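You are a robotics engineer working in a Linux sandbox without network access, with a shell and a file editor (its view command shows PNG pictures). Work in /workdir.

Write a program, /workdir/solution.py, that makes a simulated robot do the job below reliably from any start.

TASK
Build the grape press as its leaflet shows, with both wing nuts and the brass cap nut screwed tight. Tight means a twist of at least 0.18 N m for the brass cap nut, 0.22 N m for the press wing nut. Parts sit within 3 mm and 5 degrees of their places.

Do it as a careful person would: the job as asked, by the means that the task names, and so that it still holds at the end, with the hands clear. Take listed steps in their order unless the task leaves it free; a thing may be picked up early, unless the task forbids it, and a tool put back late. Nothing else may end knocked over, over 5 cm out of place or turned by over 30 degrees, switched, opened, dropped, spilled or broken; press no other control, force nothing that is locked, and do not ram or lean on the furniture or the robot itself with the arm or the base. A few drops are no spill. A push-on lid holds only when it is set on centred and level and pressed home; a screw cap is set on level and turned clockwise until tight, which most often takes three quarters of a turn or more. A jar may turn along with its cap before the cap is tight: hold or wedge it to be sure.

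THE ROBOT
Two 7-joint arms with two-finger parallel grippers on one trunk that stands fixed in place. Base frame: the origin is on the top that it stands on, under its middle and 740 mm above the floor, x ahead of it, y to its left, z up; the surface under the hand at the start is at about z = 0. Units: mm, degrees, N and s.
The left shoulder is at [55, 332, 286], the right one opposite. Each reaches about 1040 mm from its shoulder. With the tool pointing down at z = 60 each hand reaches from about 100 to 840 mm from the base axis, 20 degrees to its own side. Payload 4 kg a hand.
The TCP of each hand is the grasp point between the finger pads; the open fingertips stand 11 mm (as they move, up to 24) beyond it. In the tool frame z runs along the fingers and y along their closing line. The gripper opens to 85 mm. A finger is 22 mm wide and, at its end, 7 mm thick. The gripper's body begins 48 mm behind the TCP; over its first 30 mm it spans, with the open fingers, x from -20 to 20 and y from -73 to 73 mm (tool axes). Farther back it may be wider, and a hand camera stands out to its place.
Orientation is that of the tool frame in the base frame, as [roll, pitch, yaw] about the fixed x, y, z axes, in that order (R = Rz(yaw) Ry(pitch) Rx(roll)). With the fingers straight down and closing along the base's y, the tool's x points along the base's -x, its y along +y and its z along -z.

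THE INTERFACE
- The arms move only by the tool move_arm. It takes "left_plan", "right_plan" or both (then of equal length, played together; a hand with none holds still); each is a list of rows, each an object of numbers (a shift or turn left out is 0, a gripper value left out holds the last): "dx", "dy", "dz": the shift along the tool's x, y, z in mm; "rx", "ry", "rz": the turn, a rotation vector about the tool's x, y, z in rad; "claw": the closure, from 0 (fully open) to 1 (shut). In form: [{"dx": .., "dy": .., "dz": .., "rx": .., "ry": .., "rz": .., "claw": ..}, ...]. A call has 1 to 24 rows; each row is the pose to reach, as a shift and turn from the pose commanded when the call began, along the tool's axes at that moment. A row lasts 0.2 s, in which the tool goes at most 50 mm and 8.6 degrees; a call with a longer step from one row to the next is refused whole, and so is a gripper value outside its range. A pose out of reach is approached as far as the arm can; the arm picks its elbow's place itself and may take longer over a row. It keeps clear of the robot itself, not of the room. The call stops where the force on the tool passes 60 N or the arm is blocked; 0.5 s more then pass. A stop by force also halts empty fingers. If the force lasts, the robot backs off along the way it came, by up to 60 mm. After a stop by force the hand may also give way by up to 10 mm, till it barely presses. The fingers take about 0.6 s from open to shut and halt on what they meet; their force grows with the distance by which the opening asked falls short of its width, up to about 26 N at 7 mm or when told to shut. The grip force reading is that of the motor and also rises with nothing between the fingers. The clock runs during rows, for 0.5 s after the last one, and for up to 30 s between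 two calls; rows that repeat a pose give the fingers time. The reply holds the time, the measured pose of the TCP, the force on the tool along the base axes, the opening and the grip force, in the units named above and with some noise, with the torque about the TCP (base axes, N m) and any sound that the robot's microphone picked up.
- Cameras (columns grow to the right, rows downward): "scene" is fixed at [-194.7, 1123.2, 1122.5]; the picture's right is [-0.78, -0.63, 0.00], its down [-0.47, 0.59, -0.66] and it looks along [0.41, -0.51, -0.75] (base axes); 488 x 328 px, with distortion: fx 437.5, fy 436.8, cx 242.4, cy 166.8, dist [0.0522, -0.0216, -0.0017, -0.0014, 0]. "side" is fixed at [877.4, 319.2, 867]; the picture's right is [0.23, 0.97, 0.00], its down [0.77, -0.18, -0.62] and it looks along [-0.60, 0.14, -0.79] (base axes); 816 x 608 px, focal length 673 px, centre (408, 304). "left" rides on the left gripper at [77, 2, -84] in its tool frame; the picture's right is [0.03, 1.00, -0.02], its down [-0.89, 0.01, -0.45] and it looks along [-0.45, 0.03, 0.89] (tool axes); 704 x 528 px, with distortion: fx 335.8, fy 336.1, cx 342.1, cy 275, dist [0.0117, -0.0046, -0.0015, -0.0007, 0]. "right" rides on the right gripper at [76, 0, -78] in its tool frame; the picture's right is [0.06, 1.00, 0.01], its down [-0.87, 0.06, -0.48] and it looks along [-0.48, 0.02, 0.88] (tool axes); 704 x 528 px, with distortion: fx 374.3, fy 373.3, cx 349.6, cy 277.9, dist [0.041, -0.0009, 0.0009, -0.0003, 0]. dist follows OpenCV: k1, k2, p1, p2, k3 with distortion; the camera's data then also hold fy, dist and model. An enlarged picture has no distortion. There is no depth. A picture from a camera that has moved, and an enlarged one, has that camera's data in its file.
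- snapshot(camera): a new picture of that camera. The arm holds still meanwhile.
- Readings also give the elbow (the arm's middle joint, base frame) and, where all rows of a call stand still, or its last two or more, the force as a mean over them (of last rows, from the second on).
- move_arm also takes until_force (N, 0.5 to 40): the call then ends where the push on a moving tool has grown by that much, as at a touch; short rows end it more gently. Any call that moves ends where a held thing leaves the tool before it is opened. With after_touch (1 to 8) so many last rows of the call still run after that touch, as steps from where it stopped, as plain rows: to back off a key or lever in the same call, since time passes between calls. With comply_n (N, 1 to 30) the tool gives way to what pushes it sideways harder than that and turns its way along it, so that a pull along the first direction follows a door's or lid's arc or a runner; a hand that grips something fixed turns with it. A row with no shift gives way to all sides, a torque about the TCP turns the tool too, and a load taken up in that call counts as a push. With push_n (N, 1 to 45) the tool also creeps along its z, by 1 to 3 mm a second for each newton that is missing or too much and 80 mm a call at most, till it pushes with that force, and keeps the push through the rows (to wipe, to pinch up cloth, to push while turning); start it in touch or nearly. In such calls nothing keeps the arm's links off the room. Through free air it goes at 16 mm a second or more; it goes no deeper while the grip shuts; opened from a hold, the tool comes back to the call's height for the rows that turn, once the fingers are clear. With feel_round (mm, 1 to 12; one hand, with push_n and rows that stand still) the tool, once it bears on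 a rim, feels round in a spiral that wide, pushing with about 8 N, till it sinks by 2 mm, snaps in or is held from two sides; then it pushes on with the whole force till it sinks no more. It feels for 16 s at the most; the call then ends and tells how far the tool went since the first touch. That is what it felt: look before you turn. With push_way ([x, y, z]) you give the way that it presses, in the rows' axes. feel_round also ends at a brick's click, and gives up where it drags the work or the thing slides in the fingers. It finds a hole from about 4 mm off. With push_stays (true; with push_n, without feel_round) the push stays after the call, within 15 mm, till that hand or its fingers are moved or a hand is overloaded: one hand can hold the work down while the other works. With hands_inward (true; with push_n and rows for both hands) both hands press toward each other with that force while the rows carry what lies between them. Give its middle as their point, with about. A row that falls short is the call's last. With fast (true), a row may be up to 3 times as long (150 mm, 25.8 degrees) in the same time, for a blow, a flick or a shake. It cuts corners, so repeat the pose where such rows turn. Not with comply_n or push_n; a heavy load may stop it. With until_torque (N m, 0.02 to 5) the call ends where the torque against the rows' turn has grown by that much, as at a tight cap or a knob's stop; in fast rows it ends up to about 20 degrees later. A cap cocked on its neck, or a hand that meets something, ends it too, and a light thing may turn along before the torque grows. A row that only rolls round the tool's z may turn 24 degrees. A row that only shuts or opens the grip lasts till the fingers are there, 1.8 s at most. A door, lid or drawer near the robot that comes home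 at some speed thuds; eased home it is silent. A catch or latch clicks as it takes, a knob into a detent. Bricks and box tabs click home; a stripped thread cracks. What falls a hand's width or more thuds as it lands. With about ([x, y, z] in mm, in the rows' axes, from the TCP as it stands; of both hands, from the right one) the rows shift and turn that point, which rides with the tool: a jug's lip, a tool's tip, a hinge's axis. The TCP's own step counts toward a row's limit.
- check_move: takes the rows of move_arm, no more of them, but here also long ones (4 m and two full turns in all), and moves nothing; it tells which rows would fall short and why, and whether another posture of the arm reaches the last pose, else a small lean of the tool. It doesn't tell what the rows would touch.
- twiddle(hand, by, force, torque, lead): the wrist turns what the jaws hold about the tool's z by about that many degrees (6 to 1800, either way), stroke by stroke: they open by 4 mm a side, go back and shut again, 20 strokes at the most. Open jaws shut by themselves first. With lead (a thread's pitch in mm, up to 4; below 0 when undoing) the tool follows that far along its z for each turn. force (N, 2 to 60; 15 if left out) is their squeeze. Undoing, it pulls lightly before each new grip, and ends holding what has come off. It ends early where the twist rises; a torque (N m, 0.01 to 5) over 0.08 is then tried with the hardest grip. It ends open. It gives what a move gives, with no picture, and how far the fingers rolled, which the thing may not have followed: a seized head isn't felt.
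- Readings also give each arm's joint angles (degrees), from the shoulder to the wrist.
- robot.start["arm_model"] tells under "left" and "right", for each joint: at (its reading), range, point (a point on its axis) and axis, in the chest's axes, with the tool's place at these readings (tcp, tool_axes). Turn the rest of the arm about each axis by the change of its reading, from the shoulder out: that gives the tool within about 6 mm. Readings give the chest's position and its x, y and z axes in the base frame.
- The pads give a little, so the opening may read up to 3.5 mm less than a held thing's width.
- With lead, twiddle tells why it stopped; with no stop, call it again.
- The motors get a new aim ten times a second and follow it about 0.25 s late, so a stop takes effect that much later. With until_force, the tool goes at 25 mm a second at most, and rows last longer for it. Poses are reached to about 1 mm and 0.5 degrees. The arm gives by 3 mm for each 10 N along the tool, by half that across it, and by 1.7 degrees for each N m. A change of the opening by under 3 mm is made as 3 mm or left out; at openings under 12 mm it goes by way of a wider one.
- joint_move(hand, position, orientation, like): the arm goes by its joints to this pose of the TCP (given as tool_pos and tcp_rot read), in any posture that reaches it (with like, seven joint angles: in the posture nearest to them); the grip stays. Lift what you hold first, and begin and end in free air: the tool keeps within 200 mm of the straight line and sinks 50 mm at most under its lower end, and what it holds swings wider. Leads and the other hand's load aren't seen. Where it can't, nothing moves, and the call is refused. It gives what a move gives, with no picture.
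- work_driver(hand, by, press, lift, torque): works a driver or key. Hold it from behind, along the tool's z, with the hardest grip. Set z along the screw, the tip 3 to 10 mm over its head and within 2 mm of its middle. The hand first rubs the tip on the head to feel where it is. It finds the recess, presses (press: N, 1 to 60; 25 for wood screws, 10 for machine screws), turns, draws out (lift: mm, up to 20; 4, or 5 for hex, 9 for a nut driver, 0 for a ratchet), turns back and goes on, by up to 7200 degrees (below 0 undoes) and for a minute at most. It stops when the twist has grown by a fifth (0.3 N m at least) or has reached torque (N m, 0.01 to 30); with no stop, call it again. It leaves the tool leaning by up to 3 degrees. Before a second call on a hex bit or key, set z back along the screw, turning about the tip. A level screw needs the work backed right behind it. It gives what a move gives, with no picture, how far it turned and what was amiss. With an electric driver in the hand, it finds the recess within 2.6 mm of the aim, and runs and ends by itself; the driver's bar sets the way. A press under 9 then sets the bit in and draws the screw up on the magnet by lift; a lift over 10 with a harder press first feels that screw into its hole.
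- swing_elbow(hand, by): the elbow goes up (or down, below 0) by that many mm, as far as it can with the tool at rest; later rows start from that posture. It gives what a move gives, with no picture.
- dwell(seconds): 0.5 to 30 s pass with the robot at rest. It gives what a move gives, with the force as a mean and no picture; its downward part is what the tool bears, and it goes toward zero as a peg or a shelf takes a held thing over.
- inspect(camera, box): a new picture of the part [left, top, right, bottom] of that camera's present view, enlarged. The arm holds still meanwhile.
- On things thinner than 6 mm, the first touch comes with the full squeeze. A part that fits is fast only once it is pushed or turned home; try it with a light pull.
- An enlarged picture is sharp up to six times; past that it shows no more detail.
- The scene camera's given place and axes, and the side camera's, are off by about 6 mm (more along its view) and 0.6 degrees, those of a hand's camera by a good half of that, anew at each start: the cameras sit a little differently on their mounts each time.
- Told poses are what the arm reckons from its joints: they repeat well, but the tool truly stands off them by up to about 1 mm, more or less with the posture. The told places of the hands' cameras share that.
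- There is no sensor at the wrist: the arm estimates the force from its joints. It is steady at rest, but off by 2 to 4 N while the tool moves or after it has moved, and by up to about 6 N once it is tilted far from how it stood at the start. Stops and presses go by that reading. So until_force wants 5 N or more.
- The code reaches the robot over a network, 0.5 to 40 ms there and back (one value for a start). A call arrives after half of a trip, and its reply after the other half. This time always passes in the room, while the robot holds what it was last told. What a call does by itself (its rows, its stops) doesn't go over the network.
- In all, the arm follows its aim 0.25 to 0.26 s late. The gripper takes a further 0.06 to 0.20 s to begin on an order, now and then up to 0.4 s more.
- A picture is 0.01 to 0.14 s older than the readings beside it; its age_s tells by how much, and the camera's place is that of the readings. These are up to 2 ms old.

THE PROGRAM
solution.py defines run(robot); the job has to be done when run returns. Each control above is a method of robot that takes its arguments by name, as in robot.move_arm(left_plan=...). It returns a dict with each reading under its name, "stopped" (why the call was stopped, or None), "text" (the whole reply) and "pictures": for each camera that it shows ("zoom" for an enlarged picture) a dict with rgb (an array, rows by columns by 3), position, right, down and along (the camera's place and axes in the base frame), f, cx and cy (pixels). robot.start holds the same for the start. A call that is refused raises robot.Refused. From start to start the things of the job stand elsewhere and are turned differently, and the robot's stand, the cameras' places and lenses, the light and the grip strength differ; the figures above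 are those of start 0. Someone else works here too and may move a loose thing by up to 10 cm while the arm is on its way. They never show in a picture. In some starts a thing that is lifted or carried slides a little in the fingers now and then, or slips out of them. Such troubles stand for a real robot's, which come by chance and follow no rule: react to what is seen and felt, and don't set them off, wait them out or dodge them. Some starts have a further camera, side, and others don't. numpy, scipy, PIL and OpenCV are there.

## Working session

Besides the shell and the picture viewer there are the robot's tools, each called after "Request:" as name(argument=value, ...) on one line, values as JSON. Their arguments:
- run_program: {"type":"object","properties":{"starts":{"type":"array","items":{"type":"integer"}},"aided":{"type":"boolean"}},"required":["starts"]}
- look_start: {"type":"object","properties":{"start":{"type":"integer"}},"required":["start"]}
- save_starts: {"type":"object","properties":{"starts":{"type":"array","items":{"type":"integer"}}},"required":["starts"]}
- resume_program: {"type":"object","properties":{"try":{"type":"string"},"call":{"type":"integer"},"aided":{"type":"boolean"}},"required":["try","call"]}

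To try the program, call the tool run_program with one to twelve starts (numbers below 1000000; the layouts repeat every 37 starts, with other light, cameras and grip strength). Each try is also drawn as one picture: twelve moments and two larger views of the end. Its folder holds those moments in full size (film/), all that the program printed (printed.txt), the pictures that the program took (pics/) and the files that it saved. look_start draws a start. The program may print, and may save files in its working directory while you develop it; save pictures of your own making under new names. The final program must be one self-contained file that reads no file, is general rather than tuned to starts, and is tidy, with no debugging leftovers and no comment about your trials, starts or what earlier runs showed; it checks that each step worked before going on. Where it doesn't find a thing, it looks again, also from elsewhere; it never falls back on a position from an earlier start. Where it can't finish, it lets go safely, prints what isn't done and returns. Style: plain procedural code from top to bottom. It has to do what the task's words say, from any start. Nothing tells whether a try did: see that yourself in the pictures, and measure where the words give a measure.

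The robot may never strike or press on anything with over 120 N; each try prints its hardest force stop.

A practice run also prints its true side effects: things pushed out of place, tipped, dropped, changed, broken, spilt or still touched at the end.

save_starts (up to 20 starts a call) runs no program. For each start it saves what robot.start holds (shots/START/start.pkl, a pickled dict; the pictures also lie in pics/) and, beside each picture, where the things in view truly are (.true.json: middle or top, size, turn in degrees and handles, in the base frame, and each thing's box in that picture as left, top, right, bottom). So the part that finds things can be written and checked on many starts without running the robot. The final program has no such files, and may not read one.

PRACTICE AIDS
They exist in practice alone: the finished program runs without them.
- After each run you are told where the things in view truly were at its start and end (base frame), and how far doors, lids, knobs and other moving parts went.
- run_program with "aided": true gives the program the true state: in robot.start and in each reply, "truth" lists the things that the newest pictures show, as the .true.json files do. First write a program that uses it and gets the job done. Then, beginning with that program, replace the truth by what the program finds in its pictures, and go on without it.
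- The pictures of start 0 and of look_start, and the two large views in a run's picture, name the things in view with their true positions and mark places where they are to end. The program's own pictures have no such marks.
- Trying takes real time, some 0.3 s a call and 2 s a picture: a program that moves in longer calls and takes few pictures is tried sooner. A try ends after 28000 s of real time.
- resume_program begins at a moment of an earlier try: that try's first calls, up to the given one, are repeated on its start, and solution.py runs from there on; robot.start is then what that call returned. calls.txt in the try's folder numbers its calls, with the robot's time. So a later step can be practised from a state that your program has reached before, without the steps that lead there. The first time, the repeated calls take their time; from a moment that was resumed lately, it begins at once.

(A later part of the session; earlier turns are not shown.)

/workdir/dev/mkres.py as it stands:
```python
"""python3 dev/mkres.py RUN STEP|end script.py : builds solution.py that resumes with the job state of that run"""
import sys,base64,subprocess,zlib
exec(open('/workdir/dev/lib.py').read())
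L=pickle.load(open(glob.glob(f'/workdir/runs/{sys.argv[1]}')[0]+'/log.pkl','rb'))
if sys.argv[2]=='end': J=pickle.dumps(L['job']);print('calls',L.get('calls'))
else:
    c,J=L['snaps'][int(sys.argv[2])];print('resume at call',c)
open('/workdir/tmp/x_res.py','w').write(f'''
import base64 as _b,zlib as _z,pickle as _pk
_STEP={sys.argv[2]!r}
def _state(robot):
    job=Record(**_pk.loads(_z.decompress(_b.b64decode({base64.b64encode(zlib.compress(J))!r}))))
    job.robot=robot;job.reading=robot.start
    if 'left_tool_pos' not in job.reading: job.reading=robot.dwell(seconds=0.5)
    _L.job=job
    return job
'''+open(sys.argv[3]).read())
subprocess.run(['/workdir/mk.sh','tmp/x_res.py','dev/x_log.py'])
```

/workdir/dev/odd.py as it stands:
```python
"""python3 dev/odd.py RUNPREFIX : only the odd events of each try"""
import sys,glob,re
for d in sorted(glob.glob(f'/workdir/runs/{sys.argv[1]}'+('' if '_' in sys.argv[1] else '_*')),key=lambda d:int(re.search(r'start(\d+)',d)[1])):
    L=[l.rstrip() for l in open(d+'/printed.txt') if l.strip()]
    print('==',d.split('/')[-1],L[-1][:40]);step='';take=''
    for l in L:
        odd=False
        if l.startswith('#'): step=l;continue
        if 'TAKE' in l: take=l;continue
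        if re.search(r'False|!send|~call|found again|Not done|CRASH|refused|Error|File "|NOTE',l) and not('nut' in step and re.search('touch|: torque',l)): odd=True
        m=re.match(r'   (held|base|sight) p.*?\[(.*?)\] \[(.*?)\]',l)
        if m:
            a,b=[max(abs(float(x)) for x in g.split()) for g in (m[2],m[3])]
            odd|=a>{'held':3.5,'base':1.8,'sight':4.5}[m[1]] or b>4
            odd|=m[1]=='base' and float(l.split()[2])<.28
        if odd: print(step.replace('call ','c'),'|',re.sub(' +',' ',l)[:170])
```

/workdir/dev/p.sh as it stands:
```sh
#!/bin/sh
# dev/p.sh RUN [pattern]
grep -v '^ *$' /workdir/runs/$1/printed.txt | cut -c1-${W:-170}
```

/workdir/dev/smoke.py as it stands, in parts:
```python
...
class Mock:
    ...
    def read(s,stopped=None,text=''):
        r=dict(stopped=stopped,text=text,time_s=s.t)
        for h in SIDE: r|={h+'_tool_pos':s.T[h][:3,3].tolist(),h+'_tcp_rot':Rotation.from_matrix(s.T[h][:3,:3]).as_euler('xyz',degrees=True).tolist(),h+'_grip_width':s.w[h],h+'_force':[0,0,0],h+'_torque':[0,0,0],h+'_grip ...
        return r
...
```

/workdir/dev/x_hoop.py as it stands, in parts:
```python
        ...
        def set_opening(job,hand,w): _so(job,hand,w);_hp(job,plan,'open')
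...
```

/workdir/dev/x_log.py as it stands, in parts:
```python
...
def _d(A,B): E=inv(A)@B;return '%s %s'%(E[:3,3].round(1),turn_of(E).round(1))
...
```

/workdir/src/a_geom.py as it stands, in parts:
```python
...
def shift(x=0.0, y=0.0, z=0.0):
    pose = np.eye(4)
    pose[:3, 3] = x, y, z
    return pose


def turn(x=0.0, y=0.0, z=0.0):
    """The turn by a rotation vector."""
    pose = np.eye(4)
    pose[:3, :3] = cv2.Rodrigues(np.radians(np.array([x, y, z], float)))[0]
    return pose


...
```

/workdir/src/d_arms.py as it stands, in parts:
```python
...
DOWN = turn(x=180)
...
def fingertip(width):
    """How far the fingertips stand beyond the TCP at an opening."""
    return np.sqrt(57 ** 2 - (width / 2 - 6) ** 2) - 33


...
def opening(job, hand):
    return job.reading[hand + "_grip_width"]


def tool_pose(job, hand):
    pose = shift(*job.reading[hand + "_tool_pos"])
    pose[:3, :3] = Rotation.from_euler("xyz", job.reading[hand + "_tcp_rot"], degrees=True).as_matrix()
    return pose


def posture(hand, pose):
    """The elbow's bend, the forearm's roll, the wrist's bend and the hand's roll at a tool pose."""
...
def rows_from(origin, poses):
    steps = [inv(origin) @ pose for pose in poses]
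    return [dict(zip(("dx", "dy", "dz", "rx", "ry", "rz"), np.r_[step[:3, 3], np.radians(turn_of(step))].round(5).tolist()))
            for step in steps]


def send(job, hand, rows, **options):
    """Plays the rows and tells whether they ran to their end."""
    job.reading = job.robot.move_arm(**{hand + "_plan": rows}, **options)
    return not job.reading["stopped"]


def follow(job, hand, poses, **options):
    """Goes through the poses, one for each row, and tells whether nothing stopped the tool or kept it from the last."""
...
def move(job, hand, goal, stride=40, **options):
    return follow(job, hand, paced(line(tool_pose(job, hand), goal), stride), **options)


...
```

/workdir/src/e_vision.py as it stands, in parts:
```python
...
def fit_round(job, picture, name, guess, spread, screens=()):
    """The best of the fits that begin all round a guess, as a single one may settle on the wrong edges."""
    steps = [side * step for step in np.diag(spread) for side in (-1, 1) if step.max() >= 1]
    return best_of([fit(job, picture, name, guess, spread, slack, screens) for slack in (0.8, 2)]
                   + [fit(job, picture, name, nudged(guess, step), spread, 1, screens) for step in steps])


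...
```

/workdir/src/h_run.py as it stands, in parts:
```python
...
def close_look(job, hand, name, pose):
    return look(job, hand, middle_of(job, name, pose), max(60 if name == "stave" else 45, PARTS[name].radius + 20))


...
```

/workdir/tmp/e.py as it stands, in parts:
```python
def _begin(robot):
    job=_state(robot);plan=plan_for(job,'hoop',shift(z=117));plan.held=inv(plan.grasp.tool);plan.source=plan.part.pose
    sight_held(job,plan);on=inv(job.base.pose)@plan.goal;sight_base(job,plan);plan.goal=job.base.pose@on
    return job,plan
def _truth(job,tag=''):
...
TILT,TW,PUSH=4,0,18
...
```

```bash
cd /workdir && cat > dev/e8.py <<'E'
def run(robot):
    job,plan=_begin(robot);h=plan.hand
    s=np.sign(plan.grasp.tool[1,3]);P=shift(0,s*60.5*job.size,26*job.size)
    def T(z,tilt=0,tw=0): return plan.goal@shift(0,0,z)@turn(z=tw)@P@turn(x=s*tilt)@inv(P)@inv(plan.held)
    def hp(tag):
        p=close_look(job,plan.hand,'hoop',plan.goal);b=fit_round(job,p,'hoop',plan.goal,(2,2,2,2,2,3))
        print('   HOOP',tag,'p%d %.2f'%(p.n,b.score),_d(plan.goal,b.pose),(np.array(job.reading[plan.hand+'_force'])@plan.goal[:3,:3]).round(1),opening(job,h));_truth(job);return b.pose
    move(job,h,T(18),15);move(job,h,T(-10),2,until_force=12)
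    here=tool_pose(job,h);move(job,h,here)
    set_opening(job,h,20);move(job,h,shift(z=60)@T(0));set_opening(job,h,85)
    for i in range(3):
        x0=np.sqrt((53*job.size+3)**2-49.5**2)-11
        rel=turn(z=YAW)@shift(x0*(-1)**i,0,15*job.size+fingertip(85))@DOWN
        move(job,h,plan.goal@shift(z=80)@rel)
        H=hp('look');E=(H-plan.goal)[:3,3]
        move(job,h,shift(*E)@plan.goal@shift(z=6)@rel,15)
        r=move(job,h,shift(*E)@plan.goal@shift(z=-15)@rel,1.5,until_force=5)
        here=tool_pose(job,h)
        r=follow(job,h,[shift(*-E[:2]*min(t/6,1))@here for t in range(1,11)],push_n=25)
        hp('pressed')
        move(job,h,shift(z=20)@tool_pose(job,h),3)
    move(job,h,plan.goal@shift(z=80)@rel);hp('end')
E
(cat dev/e6head.py; echo 'YAW=90'; cat dev/e8.py) > tmp/e.py; python3 dev/mkres.py 026_start12 11 tmp/e.py; python3 - <<'E'
exec(open('dev/lib.py').read())
for y in (63,153,-27): print(y,posture('left',shift(412,310,140)@turn(z=y)@DOWN))
E
```

```text
1429 solution.py
resume at call 341
63 [118.14  -0.    42.27 -66.25]
153 [ 118.14    0.     42.27 -156.25]
-27 [118.14  -0.    42.27  23.75]
```

```bash
cd /workdir && (cat dev/e6head.py; echo 'YAW=-90'; cat dev/e8.py) > tmp/e.py; python3 dev/mkres.py 026_start12 11 tmp/e.py
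```

```text
1429 solution.py
resume at call 341
```

Request:
resume_program(try="026_start12", call=358, aided=true)

```text
start 12: the program ran to its end; ended at 641 s after 38 calls; force stops 0; side effects: none; picture: runs/037_start12/film.png
truly, at the start (base frame, mm): grape press base middle [403.0, 314.0, 85.0], turned -117.0 degrees; strainer disc middle [287.0, 71.0, 6.0], turned -108.0 degrees; oak stave middle [701.0, 600.0, 51.0], turned -26.0 degrees; oak stave middle [686.0, 564.0, 51.0], turned -23.0 degrees; oak stave middle [670.0, 528.0, 51.0], turned -23.0 degrees; oak stave middle [655.0, 492.0, 51.0], turned -23.0 degrees; oak stave middle [640.0, 457.0, 51.0], turned -23.0 degrees; oak stave middle [645.0, 624.0, 51.0], turned -23.0 degrees; oak stave middle [630.0, 588.0, 51.0], turned 156.0 degrees; oak stave middle [614.0, 552.0, 51.0], turned -23.0 degrees; oak stave middle [599.0, 517.0, 51.0], turned -23.0 degrees; oak stave middle [567.0, 470.0, 51.0], turned -23.0 degrees; basket hoop middle [459.0, 109.0, 10.0], turned -91.0 degrees; press crossbar middle [406.0, 551.0, 42.0], turned -161.0 degrees; spindle handle middle [560.0, 273.0, 2.0], turned 95.0 degrees; thick washer middle [118.0, 149.0, -1.0], turned -176.0 degrees
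truly, at the end (base frame, mm): grape press base middle [403.0, 314.0, 85.0], turned -117.0 degrees; strainer disc middle [412.0, 310.0, 34.0], turned 172.0 degrees; oak stave middle [457.0, 333.0, 69.0], turned 117.0 degrees; oak stave middle [435.0, 355.0, 69.0], turned 153.0 degrees; oak stave middle [403.0, 361.0, 69.0], turned 9.0 degrees; oak stave middle [450.0, 272.0, 69.0], turned -135.0 degrees; oak stave middle [374.0, 347.0, 69.0], turned -135.0 degrees; oak stave middle [420.0, 256.0, 69.0], turned 9.0 degrees; oak stave middle [363.0, 284.0, 69.0], turned 117.0 degrees; oak stave middle [358.0, 317.0, 69.0], turned -100.0 degrees; oak stave middle [462.0, 301.0, 69.0], turned 81.0 degrees; oak stave middle [387.0, 261.0, 69.0], turned -27.0 degrees; basket hoop middle [411.0, 306.0, 119.0], turned 64.0 degrees; press crossbar middle [406.0, 551.0, 42.0], turned -161.0 degrees; spindle handle middle [560.0, 273.0, 2.0], turned 95.0 degrees; thick washer middle [118.0, 149.0, -1.0], turned -176.0 degrees
```

```bash
cd /workdir && W=220 dev/p.sh 037_start12
```

```text
   held p0 0.58 sh 0.68 [ 0.7 -0.4 -0.6] [-0.6 -0.5 -0.1] w -0.2
   base p1 0.51 sh 0.46 [-0.1 -0.  -0.1] [0. 0. 0.]
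   !send c4 t605.6 left 14 until_force row 13: touch (462.2 282.6 146.0 y63.8 l1.1) 
   HOOP look p2 0.69 [-4.  -0.1  2.2] [ 1.  -2.2  1.1] [-2.1 -1.5  2. ] 85.3
   T  [-3.9 -0.6  3.2] 2 -3+0+0/4 -3+0+0/4 -0+1+0/0 +0-0+0/0 +1-0+0/0 +1+0+0/0 -0+0+0/0 +0+1+0/0 -2-1+0/3 -2-0+0/4
   !send c13 t616.7 left 15 until_force row 7: touch (414.6 303.4 131.4 y-26.7 l0.4) 
   HOOP pressed p3 0.57 [-4.5 -2.7  0.2] [0.3 0.4 0.9] [ 0.8 -0.3 23.1] 86.1
   T  [-3.9 -2.8  1.2] 1 -2-1+0/4 -3+0+0/4 -2+1+0/2 +0+1+0/1 +1-0+0/0 +1+0+0/0 +1+0+0/0 +1-0+0/1 -1-1+0/2 -2-0+0/4
   HOOP look p4 0.68 [-3.4 -1.3 -0.5] [0.3 0.  0.7] [ 1.  -1.4  1.7] 85.3
   T  [-3.4 -1.4  1.2] 0 -3+0+0/4 -3+0+0/3 -2+1+0/1 +0+1+0/0 +1-0+0/0 +1+0+0/0 +1+0+0/0 -0-0+0/0 -2-1+0/3 -2-0+0/3
   !send c22 t626.2 left 14 until_force row 6: touch (406.6 308.3 128.0 y-26.6 l0.2) 
   HOOP pressed p5 0.61 [-3.  -1.9 -0.2] [ 0.1 -0.2  0.4] [ 1.2 -0.8 17.3] 86.7
   T  [-3.  -2.3  1.2] 0 -2-1+0/3 -3+0+0/3 -1-0+0/1 +0-0+0/0 -0+0+0/1 +1+0+0/0 +1+0+0/0 +0+1+0/0 -1+0+0/2 -2-0+0/3
   HOOP look p6 0.68 [-3.2 -1.3 -0.3] [0.2 0.  0.6] [-0.3 -2.1  1.3] 85.3
   T  [-2.5 -1.   1.2] 0 -2-1+0/3 -2-0+0/3 -1-0+0/1 +0-0+0/0 +1+1+0/0 +1+0+0/0 +1+0+0/0 +0+1+0/0 -2+0+0/3 -2-0+0/3
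   !send c31 t635.4 left 14 until_force row 6: touch (416.0 304.6 128.1 y-26.6 l0.1) 
   HOOP pressed p7 0.57 [-3.2 -2.3  0. ] [0.2 0.2 0.6] [ 1.6  0.2 22.2] 86.1
   T  [-3.  -2.3  1.2] 0 -2-1+0/3 -3+0+0/3 -2+1+0/1 -1+1+0/0 +1+1+0/0 +1+0+0/0 +1+0+0/0 +0+1+0/0 -1-1+0/3 -2-0+0/3
   HOOP end p8 0.68 [-3.1 -1.3  0.2] [0.4 0.  0.8] [-0.4 -1.1  1.4] 85.3
   T  [-3.4 -1.4  1.2] 0 -2-1+0/3 -2-0+0/2 -1-0+0/1 +0+1+0/0 +1+1+0/0 +1+0+0/0 +1+0+0/0 +0+1+0/0 -2-1+0/3 -2-0+0/3
[t641 w70 p9] END
```

```bash
cd /workdir && cat > dev/e7.py <<'E'
def run(robot):
    job,plan=_begin(robot);h=plan.hand
    s=np.sign(plan.grasp.tool[1,3]);P=shift(0,s*60.5*job.size,24*job.size)
    def T(z,tilt,tw=0): return plan.goal@shift(0,0,z)@turn(z=tw)@P@turn(x=s*tilt)@inv(P)@inv(plan.held)
    def hp(tag):
        p=close_look(job,plan.hand,'hoop',plan.goal);b=fit_round(job,p,'hoop',plan.goal,(2,2,2,2,2,3))
        print('   HOOP',tag,'p%d %.2f'%(p.n,b.score),_d(plan.goal,b.pose),'byTool',_d(plan.goal@P,tool_pose(job,plan.hand)@plan.held@P),(np.array(job.reading[plan.hand+'_force'])@plan.goal[:3,:3]).round(1),np.array(job.reading[plan.hand+'_torque'])@plan.goal[:3,:3]);_truth(job);return b.pose
    move(job,h,T(18,0),15);move(job,h,T(9,0),2)
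    path=[T(9,TILT*min(i/6,1,(24-i)/4),TW*np.sin(np.pi*i/3)*np.clip((21-i)/9,0,1)) for i in range(1,25)]
    r=follow(job,h,path,push_n=PUSH,push_way=(-tool_pose(job,h)[2,:3]).tolist())
    H=hp('pushed %s'%r)
    follow(job,h,[tool_pose(job,h)]*2)
    H=hp('same')
    for i in range(2):
        E=(H-plan.goal)[:2,3]
        follow(job,h,[shift(*-E,1-i)@tool_pose(job,h)]*2);H=hp('centred')
    set_opening(job,h,20);hp('open')
E
(cat dev/e6head.py; echo 'TILT,TW,PUSH=5,0,32'; cat dev/e7.py) > tmp/e.py; python3 dev/mkres.py 026_start12 11 tmp/e.py
```

```text
1424 solution.py
resume at call 341
```

Request:
resume_program(try="026_start12", call=358, aided=true)

```text
start 12: the program ran to its end; ended at 615 s after 19 calls; force stops 0; side effects: none; picture: runs/038_start12/film.png
truly, at the start (base frame, mm): grape press base middle [403.0, 314.0, 85.0], turned -117.0 degrees; strainer disc middle [287.0, 71.0, 6.0], turned -108.0 degrees; oak stave middle [701.0, 600.0, 51.0], turned -26.0 degrees; oak stave middle [686.0, 564.0, 51.0], turned -23.0 degrees; oak stave middle [670.0, 528.0, 51.0], turned -23.0 degrees; oak stave middle [655.0, 492.0, 51.0], turned -23.0 degrees; oak stave middle [640.0, 457.0, 51.0], turned -23.0 degrees; oak stave middle [645.0, 624.0, 51.0], turned -23.0 degrees; oak stave middle [630.0, 588.0, 51.0], turned 156.0 degrees; oak stave middle [614.0, 552.0, 51.0], turned -23.0 degrees; oak stave middle [599.0, 517.0, 51.0], turned -23.0 degrees; oak stave middle [567.0, 470.0, 51.0], turned -23.0 degrees; basket hoop middle [459.0, 109.0, 10.0], turned -91.0 degrees; press crossbar middle [406.0, 551.0, 42.0], turned -161.0 degrees; spindle handle middle [560.0, 273.0, 2.0], turned 95.0 degrees; thick washer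 middle [118.0, 149.0, -1.0], turned -176.0 degrees
truly, at the end (base frame, mm): grape press base middle [403.0, 314.0, 85.0], turned -117.0 degrees; strainer disc middle [412.0, 310.0, 34.0], turned 172.0 degrees; oak stave middle [459.0, 335.0, 69.0], turned 117.0 degrees; oak stave middle [435.0, 356.0, 69.0], turned 153.0 degrees; oak stave middle [402.0, 363.0, 69.0], turned 9.0 degrees; oak stave middle [449.0, 272.0, 69.0], turned -134.0 degrees; oak stave middle [373.0, 347.0, 69.0], turned -135.0 degrees; oak stave middle [420.0, 257.0, 69.0], turned 9.0 degrees; oak stave middle [364.0, 285.0, 69.0], turned 117.0 degrees; oak stave middle [358.0, 318.0, 69.0], turned -99.0 degrees; oak stave middle [464.0, 302.0, 69.0], turned 81.0 degrees; oak stave middle [387.0, 263.0, 69.0], turned -28.0 degrees; basket hoop middle [412.0, 311.0, 121.0], turned 63.0 degrees; press crossbar middle [406.0, 551.0, 42.0], turned -161.0 degrees; spindle handle middle [560.0, 273.0, 2.0], turned 95.0 degrees; thick washer middle [118.0, 149.0, -1.0], turned -176.0 degrees
```

```bash
cd /workdir && W=220 dev/p.sh $(ls runs | tail -1)
```

```text
   held p0 0.58 sh 0.68 [ 0.7 -0.4 -0.6] [-0.6 -0.5 -0.1] w -0.2
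   base p1 0.51 sh 0.46 [-0.1 -0.  -0.1] [0.  0.  0.1]
   HOOP pushed True p2 0.65 [-0.4 -2.4  3.5] [4.  0.2 0.9] byTool [ 0.3 -4.1 -3. ] [ 0.3 -0.2  0.4] [-2.5  1.6 30. ] [ 0.82 -0.09  0.1 ]
   T  [-0.3 -3.2  4.2] 4 -2-0+0/2 -1+1+0/0 -0+1+0/0 +0-0+0/0 +1-0+0/0 -0-0+0/0 +1+0+0/0 +0+1+0/1 +1-0+0/1 -0-0+0/0
   HOOP same p3 0.64 [-0.4 -2.4  3.7] [3.9 0.2 0.9] byTool [ 0.3 -4.1 -3. ] [ 0.3 -0.2  0.4] [-2.3  1.5 30. ] [ 0.81 -0.07  0.09]
   T  [-0.3 -3.2  4.2] 4 -2-0+0/2 -1+1+0/0 -0+1+0/0 +0-0+0/0 +1-0+0/0 -0-0+0/0 +1+0+0/0 +0+1+0/1 +1-0+0/1 -0-0+0/0
   HOOP centred p4 0.65 [-0.5 -1.8  3.3] [3.7 0.1 0.7] byTool [ 0.2 -3.4 -3.1] [ 0.1 -0.3  0.2] [-4.  -2.  26.9] [ 0.61 -0.16  0.15]
   T  [-0.3 -3.2  4.2] 4 -2-0+0/2 +0+1+0/0 -0+1+0/0 +0-0+0/0 +1-0+0/0 +1+0+0/0 +1+0+0/0 +0+1+0/1 +1-0+0/1 -0-0+0/0
   HOOP centred p5 0.63 [ 0.9 -0.7  2.4] [ 2.6  0.9 -0.2] byTool [ 1.  -1.6 -3. ] [-0.1  0.2 -0.1] [-2.3 -3.8 26.4] [ 0.81  0.12 -0.27]
   T  [ 1.1 -1.4  3.2] 3 -2-0+0/3 +0+1+0/0 -0+1+0/0 +0-0+0/0 -0+0+0/0 -1-1+0/1 +1+0+0/0 -0-0+0/1 -0+0+0/0 -0-0+0/0
   HOOP open p6 0.65 [1.3 0.2 2. ] [ 1.6  1.5 -0.4] byTool [ 1.  -0.9 -2.2] [ 0.7  0.4 -0.3] [-0.4 -2.   0.7] [ 0.39 -0.17 -0.3 ]
   T  [ 1.5 -0.1  3.2] 2 -2-0+0/3 +0+1+0/0 -0+1+0/0 +0-0+0/0 -0+0+0/0 -1-1+0/3 -0+0+0/1 -0-0+0/0 -0+0+0/0 +0+1+0/0
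[t615 w35 p7] END
```

```bash
cd /workdir
cat > dev/e7.py <<'E'
def run(robot):
    job,plan=_begin(robot);h=plan.hand
    s=np.sign(plan.grasp.tool[1,3]);P=shift(0,s*60.5*job.size,24*job.size)
    def T(z,tilt=0,xy=0,tw=0): return plan.goal@shift(np.real(xy),np.imag(xy),z)@turn(z=tw)@P@turn(x=s*tilt)@inv(P)@inv(plan.held)
    def hp(tag):
        p=close_look(job,plan.hand,'hoop',plan.goal);b=fit_round(job,p,'hoop',plan.goal,(2,2,2,2,2,3))
        print('   HOOP',tag,'p%d %.2f'%(p.n,b.score),_d(plan.goal,b.pose),'byTool',_d(plan.goal@P,tool_pose(job,plan.hand)@plan.held@P),(np.array(job.reading[plan.hand+'_force'])@plan.goal[:3,:3]).round(1),np.array(job.reading[plan.hand+'_torque'])@plan.goal[:3,:3]);_truth(job);return b.pose
    move(job,h,T(18),15)
    I=lambda i,x,y:np.interp(i,x,y)
    path=[T(I(i,(0,6,48,64,70),(18,9,-5,-5,0)),TILT*I(i,(6,30,64,70),(0,1,1,0)),R*I(i,(6,18,56,66),(0,1,1,0))*np.exp(1j*np.pi*i/5),TW*I(i,(6,12,50,66),(0,1,1,0))*np.sin(np.pi*i/4)) for i in range(1,73)]
    r=follow(job,h,path,until_force=25)
    H=hp('pushed %s'%r)
    set_opening(job,h,20);hp('open')
E
(cat dev/e6head.py; echo 'TILT,TW,R=3,0,3'; cat dev/e7.py) > tmp/e.py; python3 dev/mkres.py 026_start12 11 tmp/e.py
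```

```text
1420 solution.py
resume at call 341
```

Request:
resume_program(try="026_start12", call=358, aided=true)

```text
start 12: the program ran to its end; ended at 620 s after 11 calls; force stops 0; side effects: none; picture: runs/039_start12/film.png
truly, at the start (base frame, mm): grape press base middle [403.0, 314.0, 85.0], turned -117.0 degrees; strainer disc middle [287.0, 71.0, 6.0], turned -108.0 degrees; oak stave middle [701.0, 600.0, 51.0], turned -26.0 degrees; oak stave middle [686.0, 564.0, 51.0], turned -23.0 degrees; oak stave middle [670.0, 528.0, 51.0], turned -23.0 degrees; oak stave middle [655.0, 492.0, 51.0], turned -23.0 degrees; oak stave middle [640.0, 457.0, 51.0], turned -23.0 degrees; oak stave middle [645.0, 624.0, 51.0], turned -23.0 degrees; oak stave middle [630.0, 588.0, 51.0], turned 156.0 degrees; oak stave middle [614.0, 552.0, 51.0], turned -23.0 degrees; oak stave middle [599.0, 517.0, 51.0], turned -23.0 degrees; oak stave middle [567.0, 470.0, 51.0], turned -23.0 degrees; basket hoop middle [459.0, 109.0, 10.0], turned -91.0 degrees; press crossbar middle [406.0, 551.0, 42.0], turned -161.0 degrees; spindle handle middle [560.0, 273.0, 2.0], turned 95.0 degrees; thick washer middle [118.0, 149.0, -1.0], turned -176.0 degrees
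truly, at the end (base frame, mm): grape press base middle [403.0, 314.0, 85.0], turned -117.0 degrees; strainer disc middle [411.0, 310.0, 34.0], turned 172.0 degrees; oak stave middle [459.0, 334.0, 69.0], turned 117.0 degrees; oak stave middle [435.0, 356.0, 69.0], turned 153.0 degrees; oak stave middle [402.0, 361.0, 69.0], turned 9.0 degrees; oak stave middle [450.0, 272.0, 69.0], turned -135.0 degrees; oak stave middle [375.0, 345.0, 69.0], turned -135.0 degrees; oak stave middle [420.0, 256.0, 69.0], turned 9.0 degrees; oak stave middle [363.0, 285.0, 69.0], turned 117.0 degrees; oak stave middle [358.0, 318.0, 69.0], turned -99.0 degrees; oak stave middle [464.0, 301.0, 69.0], turned 81.0 degrees; oak stave middle [387.0, 261.0, 69.0], turned -27.0 degrees; basket hoop middle [412.0, 307.0, 120.0], turned 64.0 degrees; press crossbar middle [406.0, 551.0, 42.0], turned -161.0 degrees; spindle handle middle [560.0, 273.0, 2.0], turned 95.0 degrees; thick washer middle [118.0, 149.0, -1.0], turned -176.0 degrees
```

```bash
cd /workdir && W=220 dev/p.sh $(ls runs | tail -1)
```

```text
   held p0 0.58 sh 0.68 [ 0.7 -0.4 -0.5] [-0.7 -0.5 -0.1] w -0.2
   base p1 0.51 sh 0.46 [-0.1 -0.  -0.1] [0. 0. 0.]
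   HOOP pushed True p2 0.65 [-0.5 -0.3  2.3] [0.8 0.5 0. ] byTool [-0.5 -0.7  0.6] [ 0.1  0.6 -0. ] [-2.9 -1.5  3.1] [ 0.1  -0.24 -0.12]
   T  [-0.7 -0.1  3.2] 1 +0+1+0/0 -1+1+0/1 -0+1+0/0 +0-0+0/0 +1-0+0/0 +1+0+0/0 +1+0+0/0 +0+1+0/0 -0-1+0/0 -0-0+0/0
   HOOP open p3 0.66 [-2.1 -1.7  1.4] [ 1.  -0.9  0.5] byTool [-0.5 -0.6  1. ] [0.  0.6 0.1] [-1.1  0.4  2. ] [ 0.15 -0.41 -0.2 ]
   T  [-2.1 -1.9  2.2] 1 -2-0+0/2 -2+1+0/3 -3+1+0/4 +0-0+0/0 +1-0+0/0 +1+0+0/0 +1+0+0/0 +0+1+0/0 -0-1+0/0 -0-0+0/0
[t620 w33 p4] END
```

```bash
cd /workdir && cat > dev/e7.py <<'E'
def run(robot):
    job,plan=_begin(robot);h=plan.hand
    s=np.sign(plan.grasp.tool[1,3]);P=shift(0,s*60.5*job.size,24*job.size)
    def T(z,tilt=0,xy=0,tw=0): return plan.goal@shift(np.real(xy),np.imag(xy),z)@turn(z=tw)@P@turn(x=s*tilt)@inv(P)@inv(plan.held)
    def hp(tag):
        p=close_look(job,plan.hand,'hoop',plan.goal);b=fit_round(job,p,'hoop',plan.goal,(2,2,2,2,2,3))
        print('   HOOP',tag,'p%d %.2f'%(p.n,b.score),_d(plan.goal,b.pose),'byTool',_d(plan.goal@P,tool_pose(job,plan.hand)@plan.held@P),(np.array(job.reading[plan.hand+'_force'])@plan.goal[:3,:3]).round(1),np.array(job.reading[plan.hand+'_torque'])@plan.goal[:3,:3],opening(job,h));_truth(job);return b.pose
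    move(job,h,T(18),15)
    I=lambda i,x,y:np.interp(i,x,y)
    path=[T(I(i,(0,6,40,84,94),(18,9,-Z,-Z,-3.5)),TILT*I(i,(6,30,84,94),(0,1,1,0)),R*I(i,(6,18,76,86),(0,1,1,0))*np.exp(1j*np.pi*i/6),TW*I(i,(6,12,70,86),(0,1,1,0))*np.sin(np.pi*i/4)) for i in range(1,97)]
    O=[tool_pose(job,h)]+path
    for i in range(0,96,6):
        send(job,h,rows_from(O[i],path[i:i+6]))
        if i%12 and i!=66: hp(i+6)
    set_opening(job,h,20);hp('open')
E
(cat dev/e6head.py; echo 'TILT,TW,R,Z=5,0,3,16'; cat dev/e7.py) > tmp/e.py; python3 dev/mkres.py 026_start12 11 tmp/e.py
```

```text
1422 solution.py
resume at call 341
```

Request:
resume_program(try="026_start12", call=358, aided=true)

```text
start 12: the program ran to its end; ended at 633 s after 36 calls; force stops 0; side effects: none; picture: runs/040_start12/film.png
truly, at the start (base frame, mm): grape press base middle [403.0, 314.0, 85.0], turned -117.0 degrees; strainer disc middle [287.0, 71.0, 6.0], turned -108.0 degrees; oak stave middle [701.0, 600.0, 51.0], turned -26.0 degrees; oak stave middle [686.0, 564.0, 51.0], turned -23.0 degrees; oak stave middle [670.0, 528.0, 51.0], turned -23.0 degrees; oak stave middle [655.0, 492.0, 51.0], turned -23.0 degrees; oak stave middle [640.0, 457.0, 51.0], turned -23.0 degrees; oak stave middle [645.0, 624.0, 51.0], turned -23.0 degrees; oak stave middle [630.0, 588.0, 51.0], turned 156.0 degrees; oak stave middle [614.0, 552.0, 51.0], turned -23.0 degrees; oak stave middle [599.0, 517.0, 51.0], turned -23.0 degrees; oak stave middle [567.0, 470.0, 51.0], turned -23.0 degrees; basket hoop middle [459.0, 109.0, 10.0], turned -91.0 degrees; press crossbar middle [406.0, 551.0, 42.0], turned -161.0 degrees; spindle handle middle [560.0, 273.0, 2.0], turned 95.0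 degrees; thick washer middle [118.0, 149.0, -1.0], turned -176.0 degrees
truly, at the end (base frame, mm): grape press base middle [403.0, 314.0, 85.0], turned -117.0 degrees; strainer disc middle [412.0, 310.0, 34.0], turned 172.0 degrees; oak stave middle [459.0, 334.0, 69.0], turned 117.0 degrees; oak stave middle [435.0, 358.0, 69.0], turned 153.0 degrees; oak stave middle [402.0, 362.0, 69.0], turned 10.0 degrees; oak stave middle [450.0, 271.0, 69.0], turned -135.0 degrees; oak stave middle [373.0, 347.0, 69.0], turned -135.0 degrees; oak stave middle [420.0, 256.0, 69.0], turned 9.0 degrees; oak stave middle [363.0, 285.0, 69.0], turned 117.0 degrees; oak stave middle [358.0, 318.0, 69.0], turned -99.0 degrees; oak stave middle [464.0, 301.0, 69.0], turned 81.0 degrees; oak stave middle [387.0, 261.0, 69.0], turned -26.0 degrees; basket hoop middle [411.0, 309.0, 119.0], turned 64.0 degrees; press crossbar middle [406.0, 551.0, 42.0], turned -161.0 degrees; spindle handle middle [560.0, 273.0, 2.0], turned 95.0 degrees; thick washer middle [118.0, 149.0, -1.0], turned -176.0 degrees
```

```bash
cd /workdir && W=220 dev/p.sh $(ls runs | tail -1)
```

```text
   held p0 0.58 sh 0.68 [ 0.7 -0.4 -0.6] [-0.6 -0.5 -0.1] w -0.2
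   base p1 0.51 sh 0.46 [-0.1 -0.  -0.1] [0.  0.  0.1]
   HOOP 12 p2 0.64 [ 1.4 -1.4  7.8] [0.9 0.5 0.3] byTool [ 1.6 -2.3  7.2] [-1.   0.3  0.3] [-1.2 -5.   4.1] [ 0.35 -0.24 -0.19] 4.8
   T  [ 1.5 -2.3  9.2] 1 -0-1+0/0 +0+1+0/0 -0+1+0/0 -1-0+0/1 +1-0+0/0 -0-0+0/0 +1+0+0/0 +0+1+0/0 +1-0+0/0 -0-0+0/0
   HOOP 24 p3 0.65 [ 1.9 -0.1  1.8] [1.  1.6 0.1] byTool [ 2.3 -0.8  0.3] [-3.2  0.6 -0. ] [-1.2 -1.8  9. ] [ 0.29  0.05 -0.22] 5.2
   T  [ 2.8 -0.5  2.2] 2 +0+1+0/0 +0+1+0/0 -0+1+0/0 +0-0+0/0 -0+0+0/1 -1+0+0/2 -0+0+0/1 +0+1+0/0 +1-0+0/0 +0+1+0/1
   HOOP 36 p4 0.64 [ 0.8 -1.7  0.7] [1.  0.7 0.8] byTool [ 2.  -2.4 -2. ] [-4.4  0.3  0.4] [-3.4  1.1 22.8] [0.45 0.23 0.12] 5.7
   T  [ 1.1 -1.4  1.2] 1 +0+1+0/0 -1-0+1/1 -0+1+0/0 -1-0+0/1 -0+0+0/1 +1+0+0/0 +1+0+0/0 +1+1+0/2 +1-0+0/1 +1+0+0/1
   HOOP 48 p5 0.64 [ 0.4 -1.5  0.2] [0.9 0.5 0.8] byTool [ 1.5 -2.3 -2.9] [-4.5  0.1  0.4] [-3.8  2.4 28.8] [0.77 0.18 0.11] 5.7
   T  [ 0.2 -1.9  1.2] 1 +0+1+0/0 -1-0+0/1 -0+1+0/0 +0-0+0/1 -0+0+0/1 +1+0+0/0 +1+0+0/0 +1+1+0/1 +1-0+0/1 +0+1+0/1
   HOOP 60 p6 0.65 [ 0.6 -1.5  0.4] [1.  0.6 0.8] byTool [ 1.4 -2.3 -2.8] [-4.5  0.2  0.4] [-5.   1.9 26.7] [0.61 0.1  0.14] 5.7
   T  [ 1.1 -1.4  1.2] 1 +0+1+0/0 -1-0+0/1 -0+1+0/0 -1-0+0/1 -0+0+0/1 +1+0+0/0 +1+0+0/0 +1+1+0/1 +1-0+0/1 +0+1+0/1
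   HOOP 84 p7 0.63 [ 0.4 -1.1  0.3] [0.5 0.2 0.8] byTool [ 1.2 -1.7 -2.9] [-4.6 -0.2  0.3] [-1.6  1.8 25.9] [ 0.73 -0.17 -0.  ] 5.7
   T  [ 0.2 -1.9  1.2] 1 +0+1+0/0 -2-0+0/1 -0+1+0/0 +0-0+0/0 -0+0+0/0 +1+0+0/0 +1+0+0/0 +1-0+0/1 +1-0+0/1 -0-0+0/0
   HOOP 96 p8 0.67 [-0.3 -0.3  0.5] [0.4 0.  0.2] byTool [ 0.2 -0.6 -2.6] [-0.1 -0.   0.3] [ 0.3 -0.4  0.4] [-0.06 -0.11 -0.26] 4.4
   T  [-0.7 -0.1  1.2] 0 +0+1+0/0 -1+1+0/1 -0+1+0/0 +0-0+0/0 +1-0+0/0 +1+0+0/0 +1+0+0/0 +0-1+0/0 -0-1+0/0 -0-0+0/0
   HOOP open p9 0.67 [-0.2 -0.3  0.5] [ 0.4 -0.3  0.6] byTool [ 0.2 -0.2 -3.9] [-0.1  0.1  0.3] [-0.4 -0.   0.5] [-0.14 -0.19 -0.36] 19.9
   T  [-0.7 -0.1  1.2] 0 +0+1+0/0 -1+1+0/2 -0+1+0/0 +0-0+0/0 +1-0+0/0 +1+0+0/0 +1+0+0/0 +1-0+0/0 -0-1+0/0 -0-0+0/0
[t632 w77 p10] END
```

```bash
cd /workdir
grep -l "left the tool" runs/*/printed.txt; grep -h -B3 "left the tool" runs/*/printed.txt | cut -c1-190; python3 dev/odd.py 026 | grep -v hoop | cut -c1-150 | head -120
```

```text
runs/011_start3/printed.txt
runs/016_start18/printed.txt
runs/024_start3/printed.txt
runs/025_start18/printed.txt
runs/025_start3/printed.txt
runs/026_start0/printed.txt
runs/026_start11/printed.txt
   placed [ 0.72 -0.2   0.62] [ 0.05 -0.11 -0.19]
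[t338 w343 p57] TAKE stave (482.0 201.7 10.3 y-54.3 l0.2) left cost 1.6 w 9 tool (482.3 201.4 101.5 y-54.3 l0.2) -> (269.5 -76.4 118.1 y-41.4 l0.0)
   sight p57 True 0.69 [ 1.2 -0.1 -0. ] [-0.1  0.   1. ]
   !send left 4 {} stopped in row 4 (left hand): the held thing left the tool; the commanded pose is now the measured one [] (483.2 201.1 141.9 y-53.3 l0.0) [0.4, 0.4, 1.3] [-11.9, 36.6, -44
--
   sight p78 True 0.69 [-0.4  1.3 -1.1] [-0.   0.  -2.2]
   took True w -0.2 25.5 [-0.5, 0.7, -2.5]
   ~call 288 heard: thud
   !send right 24 [] stopped in row 15 (right hand): the held thing left the tool [] (389.7 -233.8 360.2 y-79.9 l0.3) [-0.7, -0.8, 0.2] [-13.3, 5.7, -32.8, 91.7, 3.3, 83.2, -99.7]
--
   held p30 0.60 [ 0.2 -0.  -0.5] [-0.2 -0.5 -0. ] w 13.9
   took t199.5 True w 0.2 36.5 [1.3, 0.3, -2.2]
   ~call 131 heard: thud
   !send c131 t200.8 right 8 row 4: the held thing left the tool (529.7 -292.2 204.0 y-7.9 l0.1) 
--
[t1200 w1377 p164] TAKE cap nut (143.8 -288.2 -2.5 y8.1 l0.0) left cost 5.1 w 25 tool (145.1 -287.5 25.4 y28.1 l20.0) -> (406.0 54.4 25.5 y20.0 l20.0)
   sight p164 True 0.88 [-0.  0.  0.] [0.  0.  0.7]
   held p165 0.76 [-0.   0.6 -0.1] [ 0.  -0.3  2. ] w 13.2
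   !send c715 t1215.8 left 4 row 4: the held thing left the tool (145.6 -286.5 65.1 y28.7 l19.8) 
--
[t380 w347 p72] TAKE stave (578.7 270.9 8.7 y-54.4 l0.3) left cost 3.2 w 9 tool (578.7 271.3 100.3 y-54.4 l0.3) -> (332.6 -83.7 117.9 y30.4 l0.1)
   sight p72 True 0.59 [-0.9 -1.4  0.6] [ 0.2  0.6 -0.7]
   held p73 0.72 [ 2.3  0.3 -0.5] [ 0.  -1.2  0.1] w 13.8
   !send c248 t396.2 left 4 row 4: the held thing left the tool (577.0 269.7 141.0 y-54.9 l0.6) 
--
[t667 w608 p120] TAKE crossbar (240.2 191.5 -1.2 y31.0 l0.1) right cost 0.3 w 34 tool (240.2 191.6 61.2 y31.0 l0.1) -> (305.1 -36.3 169.5 y84.3 l0.1)
   sight p120 True 0.57 [0.6 0.4 0.8] [-0.  0. -0.]
   held p121 0.41 [-0.4  0.4 -0.3] [0.1 0.5 0.1] w 14.6
   !send c457 t694.1 right 4 row 4: the held thing left the tool (240.8 191.7 102.4 y31.0 l0.1) 
--
   base p171 0.26 sh 0.09 [-0.2  0.5 -0. ] [-0.  -0.  -0.4]
   !send c716 t1139.1 right 6 until_force row 5: touch (294.4 -131.1 207.2 y103.9 l0.6) 
   short 10.5 [-0.3 -0. ]
   !send c717 t1140.0 right 1 row 1: the held thing left the tool (294.3 -130.7 231.5 y103.9 l0.8) 
--
[t143 w264 p31] TAKE strainer (234.4 196.9 0.1 y-0.0 l0.0) left cost 3.4 w 13 tool (235.5 196.0 30.8 y-40.0 l10.0) -> (275.4 446.5 58.2 y30.2 l10.0)
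   sight p31 True 0.67 sh 1.00 [-0.4  0.5 -1.2] [-0.1 -0.  -0. ]
   held p32 0.61 sh 0.92 [0.1 0.2 0.4] [ 0.1 -0.4  0. ] w 14.1
   !send c73 t160.3 left 4 row 4: the held thing left the tool (235.0 197.2 70.7 y-40.1 l9.8) 
--
   held p123 0.82 sh 1.00 [ 0.1 -0.7 -1.1] [-0.8 -0.1  0. ] w 13.4
   took t678.0 True w -0.6 28.6 [-0.3, -0.5, -0.6]
   ~call 442 heard: thud
   !send c442 t682.5 left 11 row 7: the held thing left the tool (427.7 230.4 359.2 y111.3 l0.6) 
== 026_start0 [t648 w758 p110] END
#0 c63 strainer |  !send c73 t160.3 left 4 row 4: the held thing left the tool (235.0 197.2 70.7 y-40.1 l9.8)
#0 c63 strainer |  took t160.3 False w -12.9 20.7 [0.7, -2.2, -1.8]
== 026_start2 [t978 w1266 p139] END
== 026_start4 [t713 w791 p110] END
#4 c165 stave |  held p54 0.81 sh 0.92 [3.6 0.3 1.2] [ 0.2 -1.8 0. ] w 14.3
== 026_start5 [t702 w800 p116] END
#0 c72 strainer |  took t188.1 False w 15.0 0.0 [0.2, 0.1, -0.1]
#0 c72 strainer |  sight p37 False 0.02 sh 1.00 [3.3 3.7 0.1] [-0. 0. 0.]
#0 c72 strainer | [t204 w319 p39] found again strainer (610.5 -286.0 -2.9 y-0.1 l0.0)
#0 c72 strainer |  took t203.9 False w 71.0 0.1 [0.3, 1.7, 0.9]
== 026_start6 [t684 w778 p113] END
#6 c204 stave |  !send c222 t386.6 right 9 until_force row 5: touch (313.4 18.8 142.5 y38.9 l1.9)
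#6 c204 stave |  !send c227 t392.2 right 9 until_force row 5: touch (312.6 20.1 142.1 y40.2 l0.7)
#6 c204 stave |  !send c232 t396.6 right 9 until_force row 6: touch (315.7 17.3 141.7 y40.3 l0.7)
== 026_start7 [t630 w697 p116] END
#1 c82 stave |  base p34 0.55 sh 0.79 [ 0.2 -2.1 -0.3] [-0. 0. -0.1]
#2 c107 stave |  held p38 0.52 sh 0.92 [-0.2 1.2 -7.2] [1.9 0.3 0.4] w -0.1
#5 c174 stave |  sight p51 False 0.18 sh 0.92 [ 0. -0.2 -0.1] [-1.5 -0.4 -0.6]
#5 c174 stave | [t358 w450 p62] found again stave (353.5 -188.5 -7.6 y83.6 l0.0)
#5 c174 stave |  took t357.7 False w 75.4 0.0 [-0.1, -0.4, 0.3]
#9 c283 stave |  sight p82 True 0.55 sh 0.86 [ 1.5 -3.1 -0.8] [-4.6 0.6 -0.8]
#10 c306 stave |  sight p87 False 0.07 sh 1.00 [-0.3 0. -0.2] [-1.8 -0. -6.3]
#10 c306 stave | [t549 w632 p98] found again stave (730.1 -343.4 -7.7 y39.6 l0.1)
#10 c306 stave |  took t548.8 False w 75.4 0.1 [-0.4, 0.9, -0.3]
#10 c306 stave |  sight p98 False 0.06 sh 1.00 [-2.2 -5.6 0.2] [-0. 0.6 7.3]
#10 c306 stave | [t569 w647 p102] found again stave (728.1 -532.7 -7.7 y-53.2 l0.0)
#10 c306 stave |  took t569.1 False w 75.4 0.1 [0.5, -0.2, -1.3]
#10 c306 stave |  sight p102 False 0.07 sh 1.00 [-1.2 8.4 -0. ] [ 0.7 -0.6 0.7]
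#10 c306 stave | [t625 w692 p116] found again stave (1086.9 -297.9 -7.7 y11.5 l0.0)
#10 c306 stave |  took t624.9 False w 75.4 0.2 [0.8, 1.1, 0.4]
#10 c306 stave | Not done: the stave is out of reach
== 026_start8 [t773 w928 p120] END
#5 c176 stave |  held p58 0.54 sh 0.84 [3.7 0.2 0.7] [ 0.1 -1.7 0.4] w 13.6
#8 c242 stave |  held p73 0.45 sh 0.81 [4.1 0.5 0.6] [ 0.2 -1.7 0.8] w 13.6
== 026_start10 [t700 w801 p113] END
#3 c137 stave |  refused joint_move it found no way there; nothing moved
#5 c183 stave |  !send c201 t366.4 right 9 until_force row 5: touch (230.3 -105.8 131.4 y77.2 l2.2)
#13 c370 washer |  !send c392 t646.5 left 8 until_force row 6: touch (333.4 -38.0 200.3 y-81.7 l1.1)
#13 c370 washer |  !send c397 t650.9 left 8 until_force row 5: touch (333.3 -37.0 200.6 y-81.4 l2.8)
== 026_start11 [t774 w905 p137] END
#4 c157 stave |  !send c175 t295.7 left 9 until_force row 5: touch (351.5 346.5 136.6 y-114.7 l2.6)
#4 c157 stave |  !send c180 t300.7 left 9 until_force row 5: touch (353.9 346.3 136.6 y-114.7 l3.2)
#4 c157 stave |  !send c185 t305.9 left 9 until_force row 5: touch (351.5 348.0 136.4 y-114.6 l3.4)
#5 c194 stave |  !send c212 t342.0 left 9 until_force row 5: touch (366.2 284.5 137.5 y-42.1 l3.3)
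#5 c194 stave |  held p68 0.61 sh 0.76 [-4. -1.2 -1.1] [-0.6 1.8 0.6] w -0.2
#9 c287 stave |  !send c305 t467.0 left 9 until_force row 5: touch (452.8 302.4 137.4 y-114.6 l3.6)
#9 c287 stave |  held p90 0.50 sh 0.90 [-4.4 -0.7 -0.8] [-0.5 2.1 -0.3] w -0.2
#10 c314 stave |  !send c332 t501.5 left 9 until_force row 9: touch (455.9 337.5 125.1 y-78.7 l0.3)
#10 c314 stave |  !send c337 t507.1 left 9 until_force row 9: touch (456.4 339.6 126.8 y-78.7 l1.1)
#13 c429 washer |  ~call 442 heard: thud
#13 c429 washer |  !send c442 t682.5 left 11 row 7: the held thing left the tool (427.7 230.4 359.2 y111.3 l0.6)
#13 c429 washer |  sight p124 False 0.02 sh 0.82 [-2.3 1.7 -0. ] [ 1.3 -0.2 -0. ]
#13 c429 washer | [t686 w825 p127] found again washer (432.2 192.6 -2.1 y0.0 l0.0)
#14 c470 washer |  base p135 0.49 sh 0.30 [-2.4 0. -0.4] [0. 0. 0.1]
== 026_start12 [t880 w1032 p138] END
#0 c76 strainer |  took t206.0 False w 14.0 0.1 [1.5, -0.7, 0.7]
#0 c76 strainer |  sight p38 False 0.04 sh 1.00 [ 3.3 4.2 -0.2] [ 0. -0. -0.]
#0 c76 strainer | [t225 w337 p40] found again strainer (273.6 -10.1 -4.2 y-0.1 l0.0)
#0 c76 strainer |  took t225.1 False w 72.4 0.0 [1.7, 0.2, 3.2]
#0 c76 strainer |  held p42 0.57 sh 0.86 [ 0.8 -0.1 -7.5] [ 0.1 -0.3 0. ] w -0.1
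== 026_start13 [t666 w756 p107] END
== 026_start14 [t730 w825 p118] END
```

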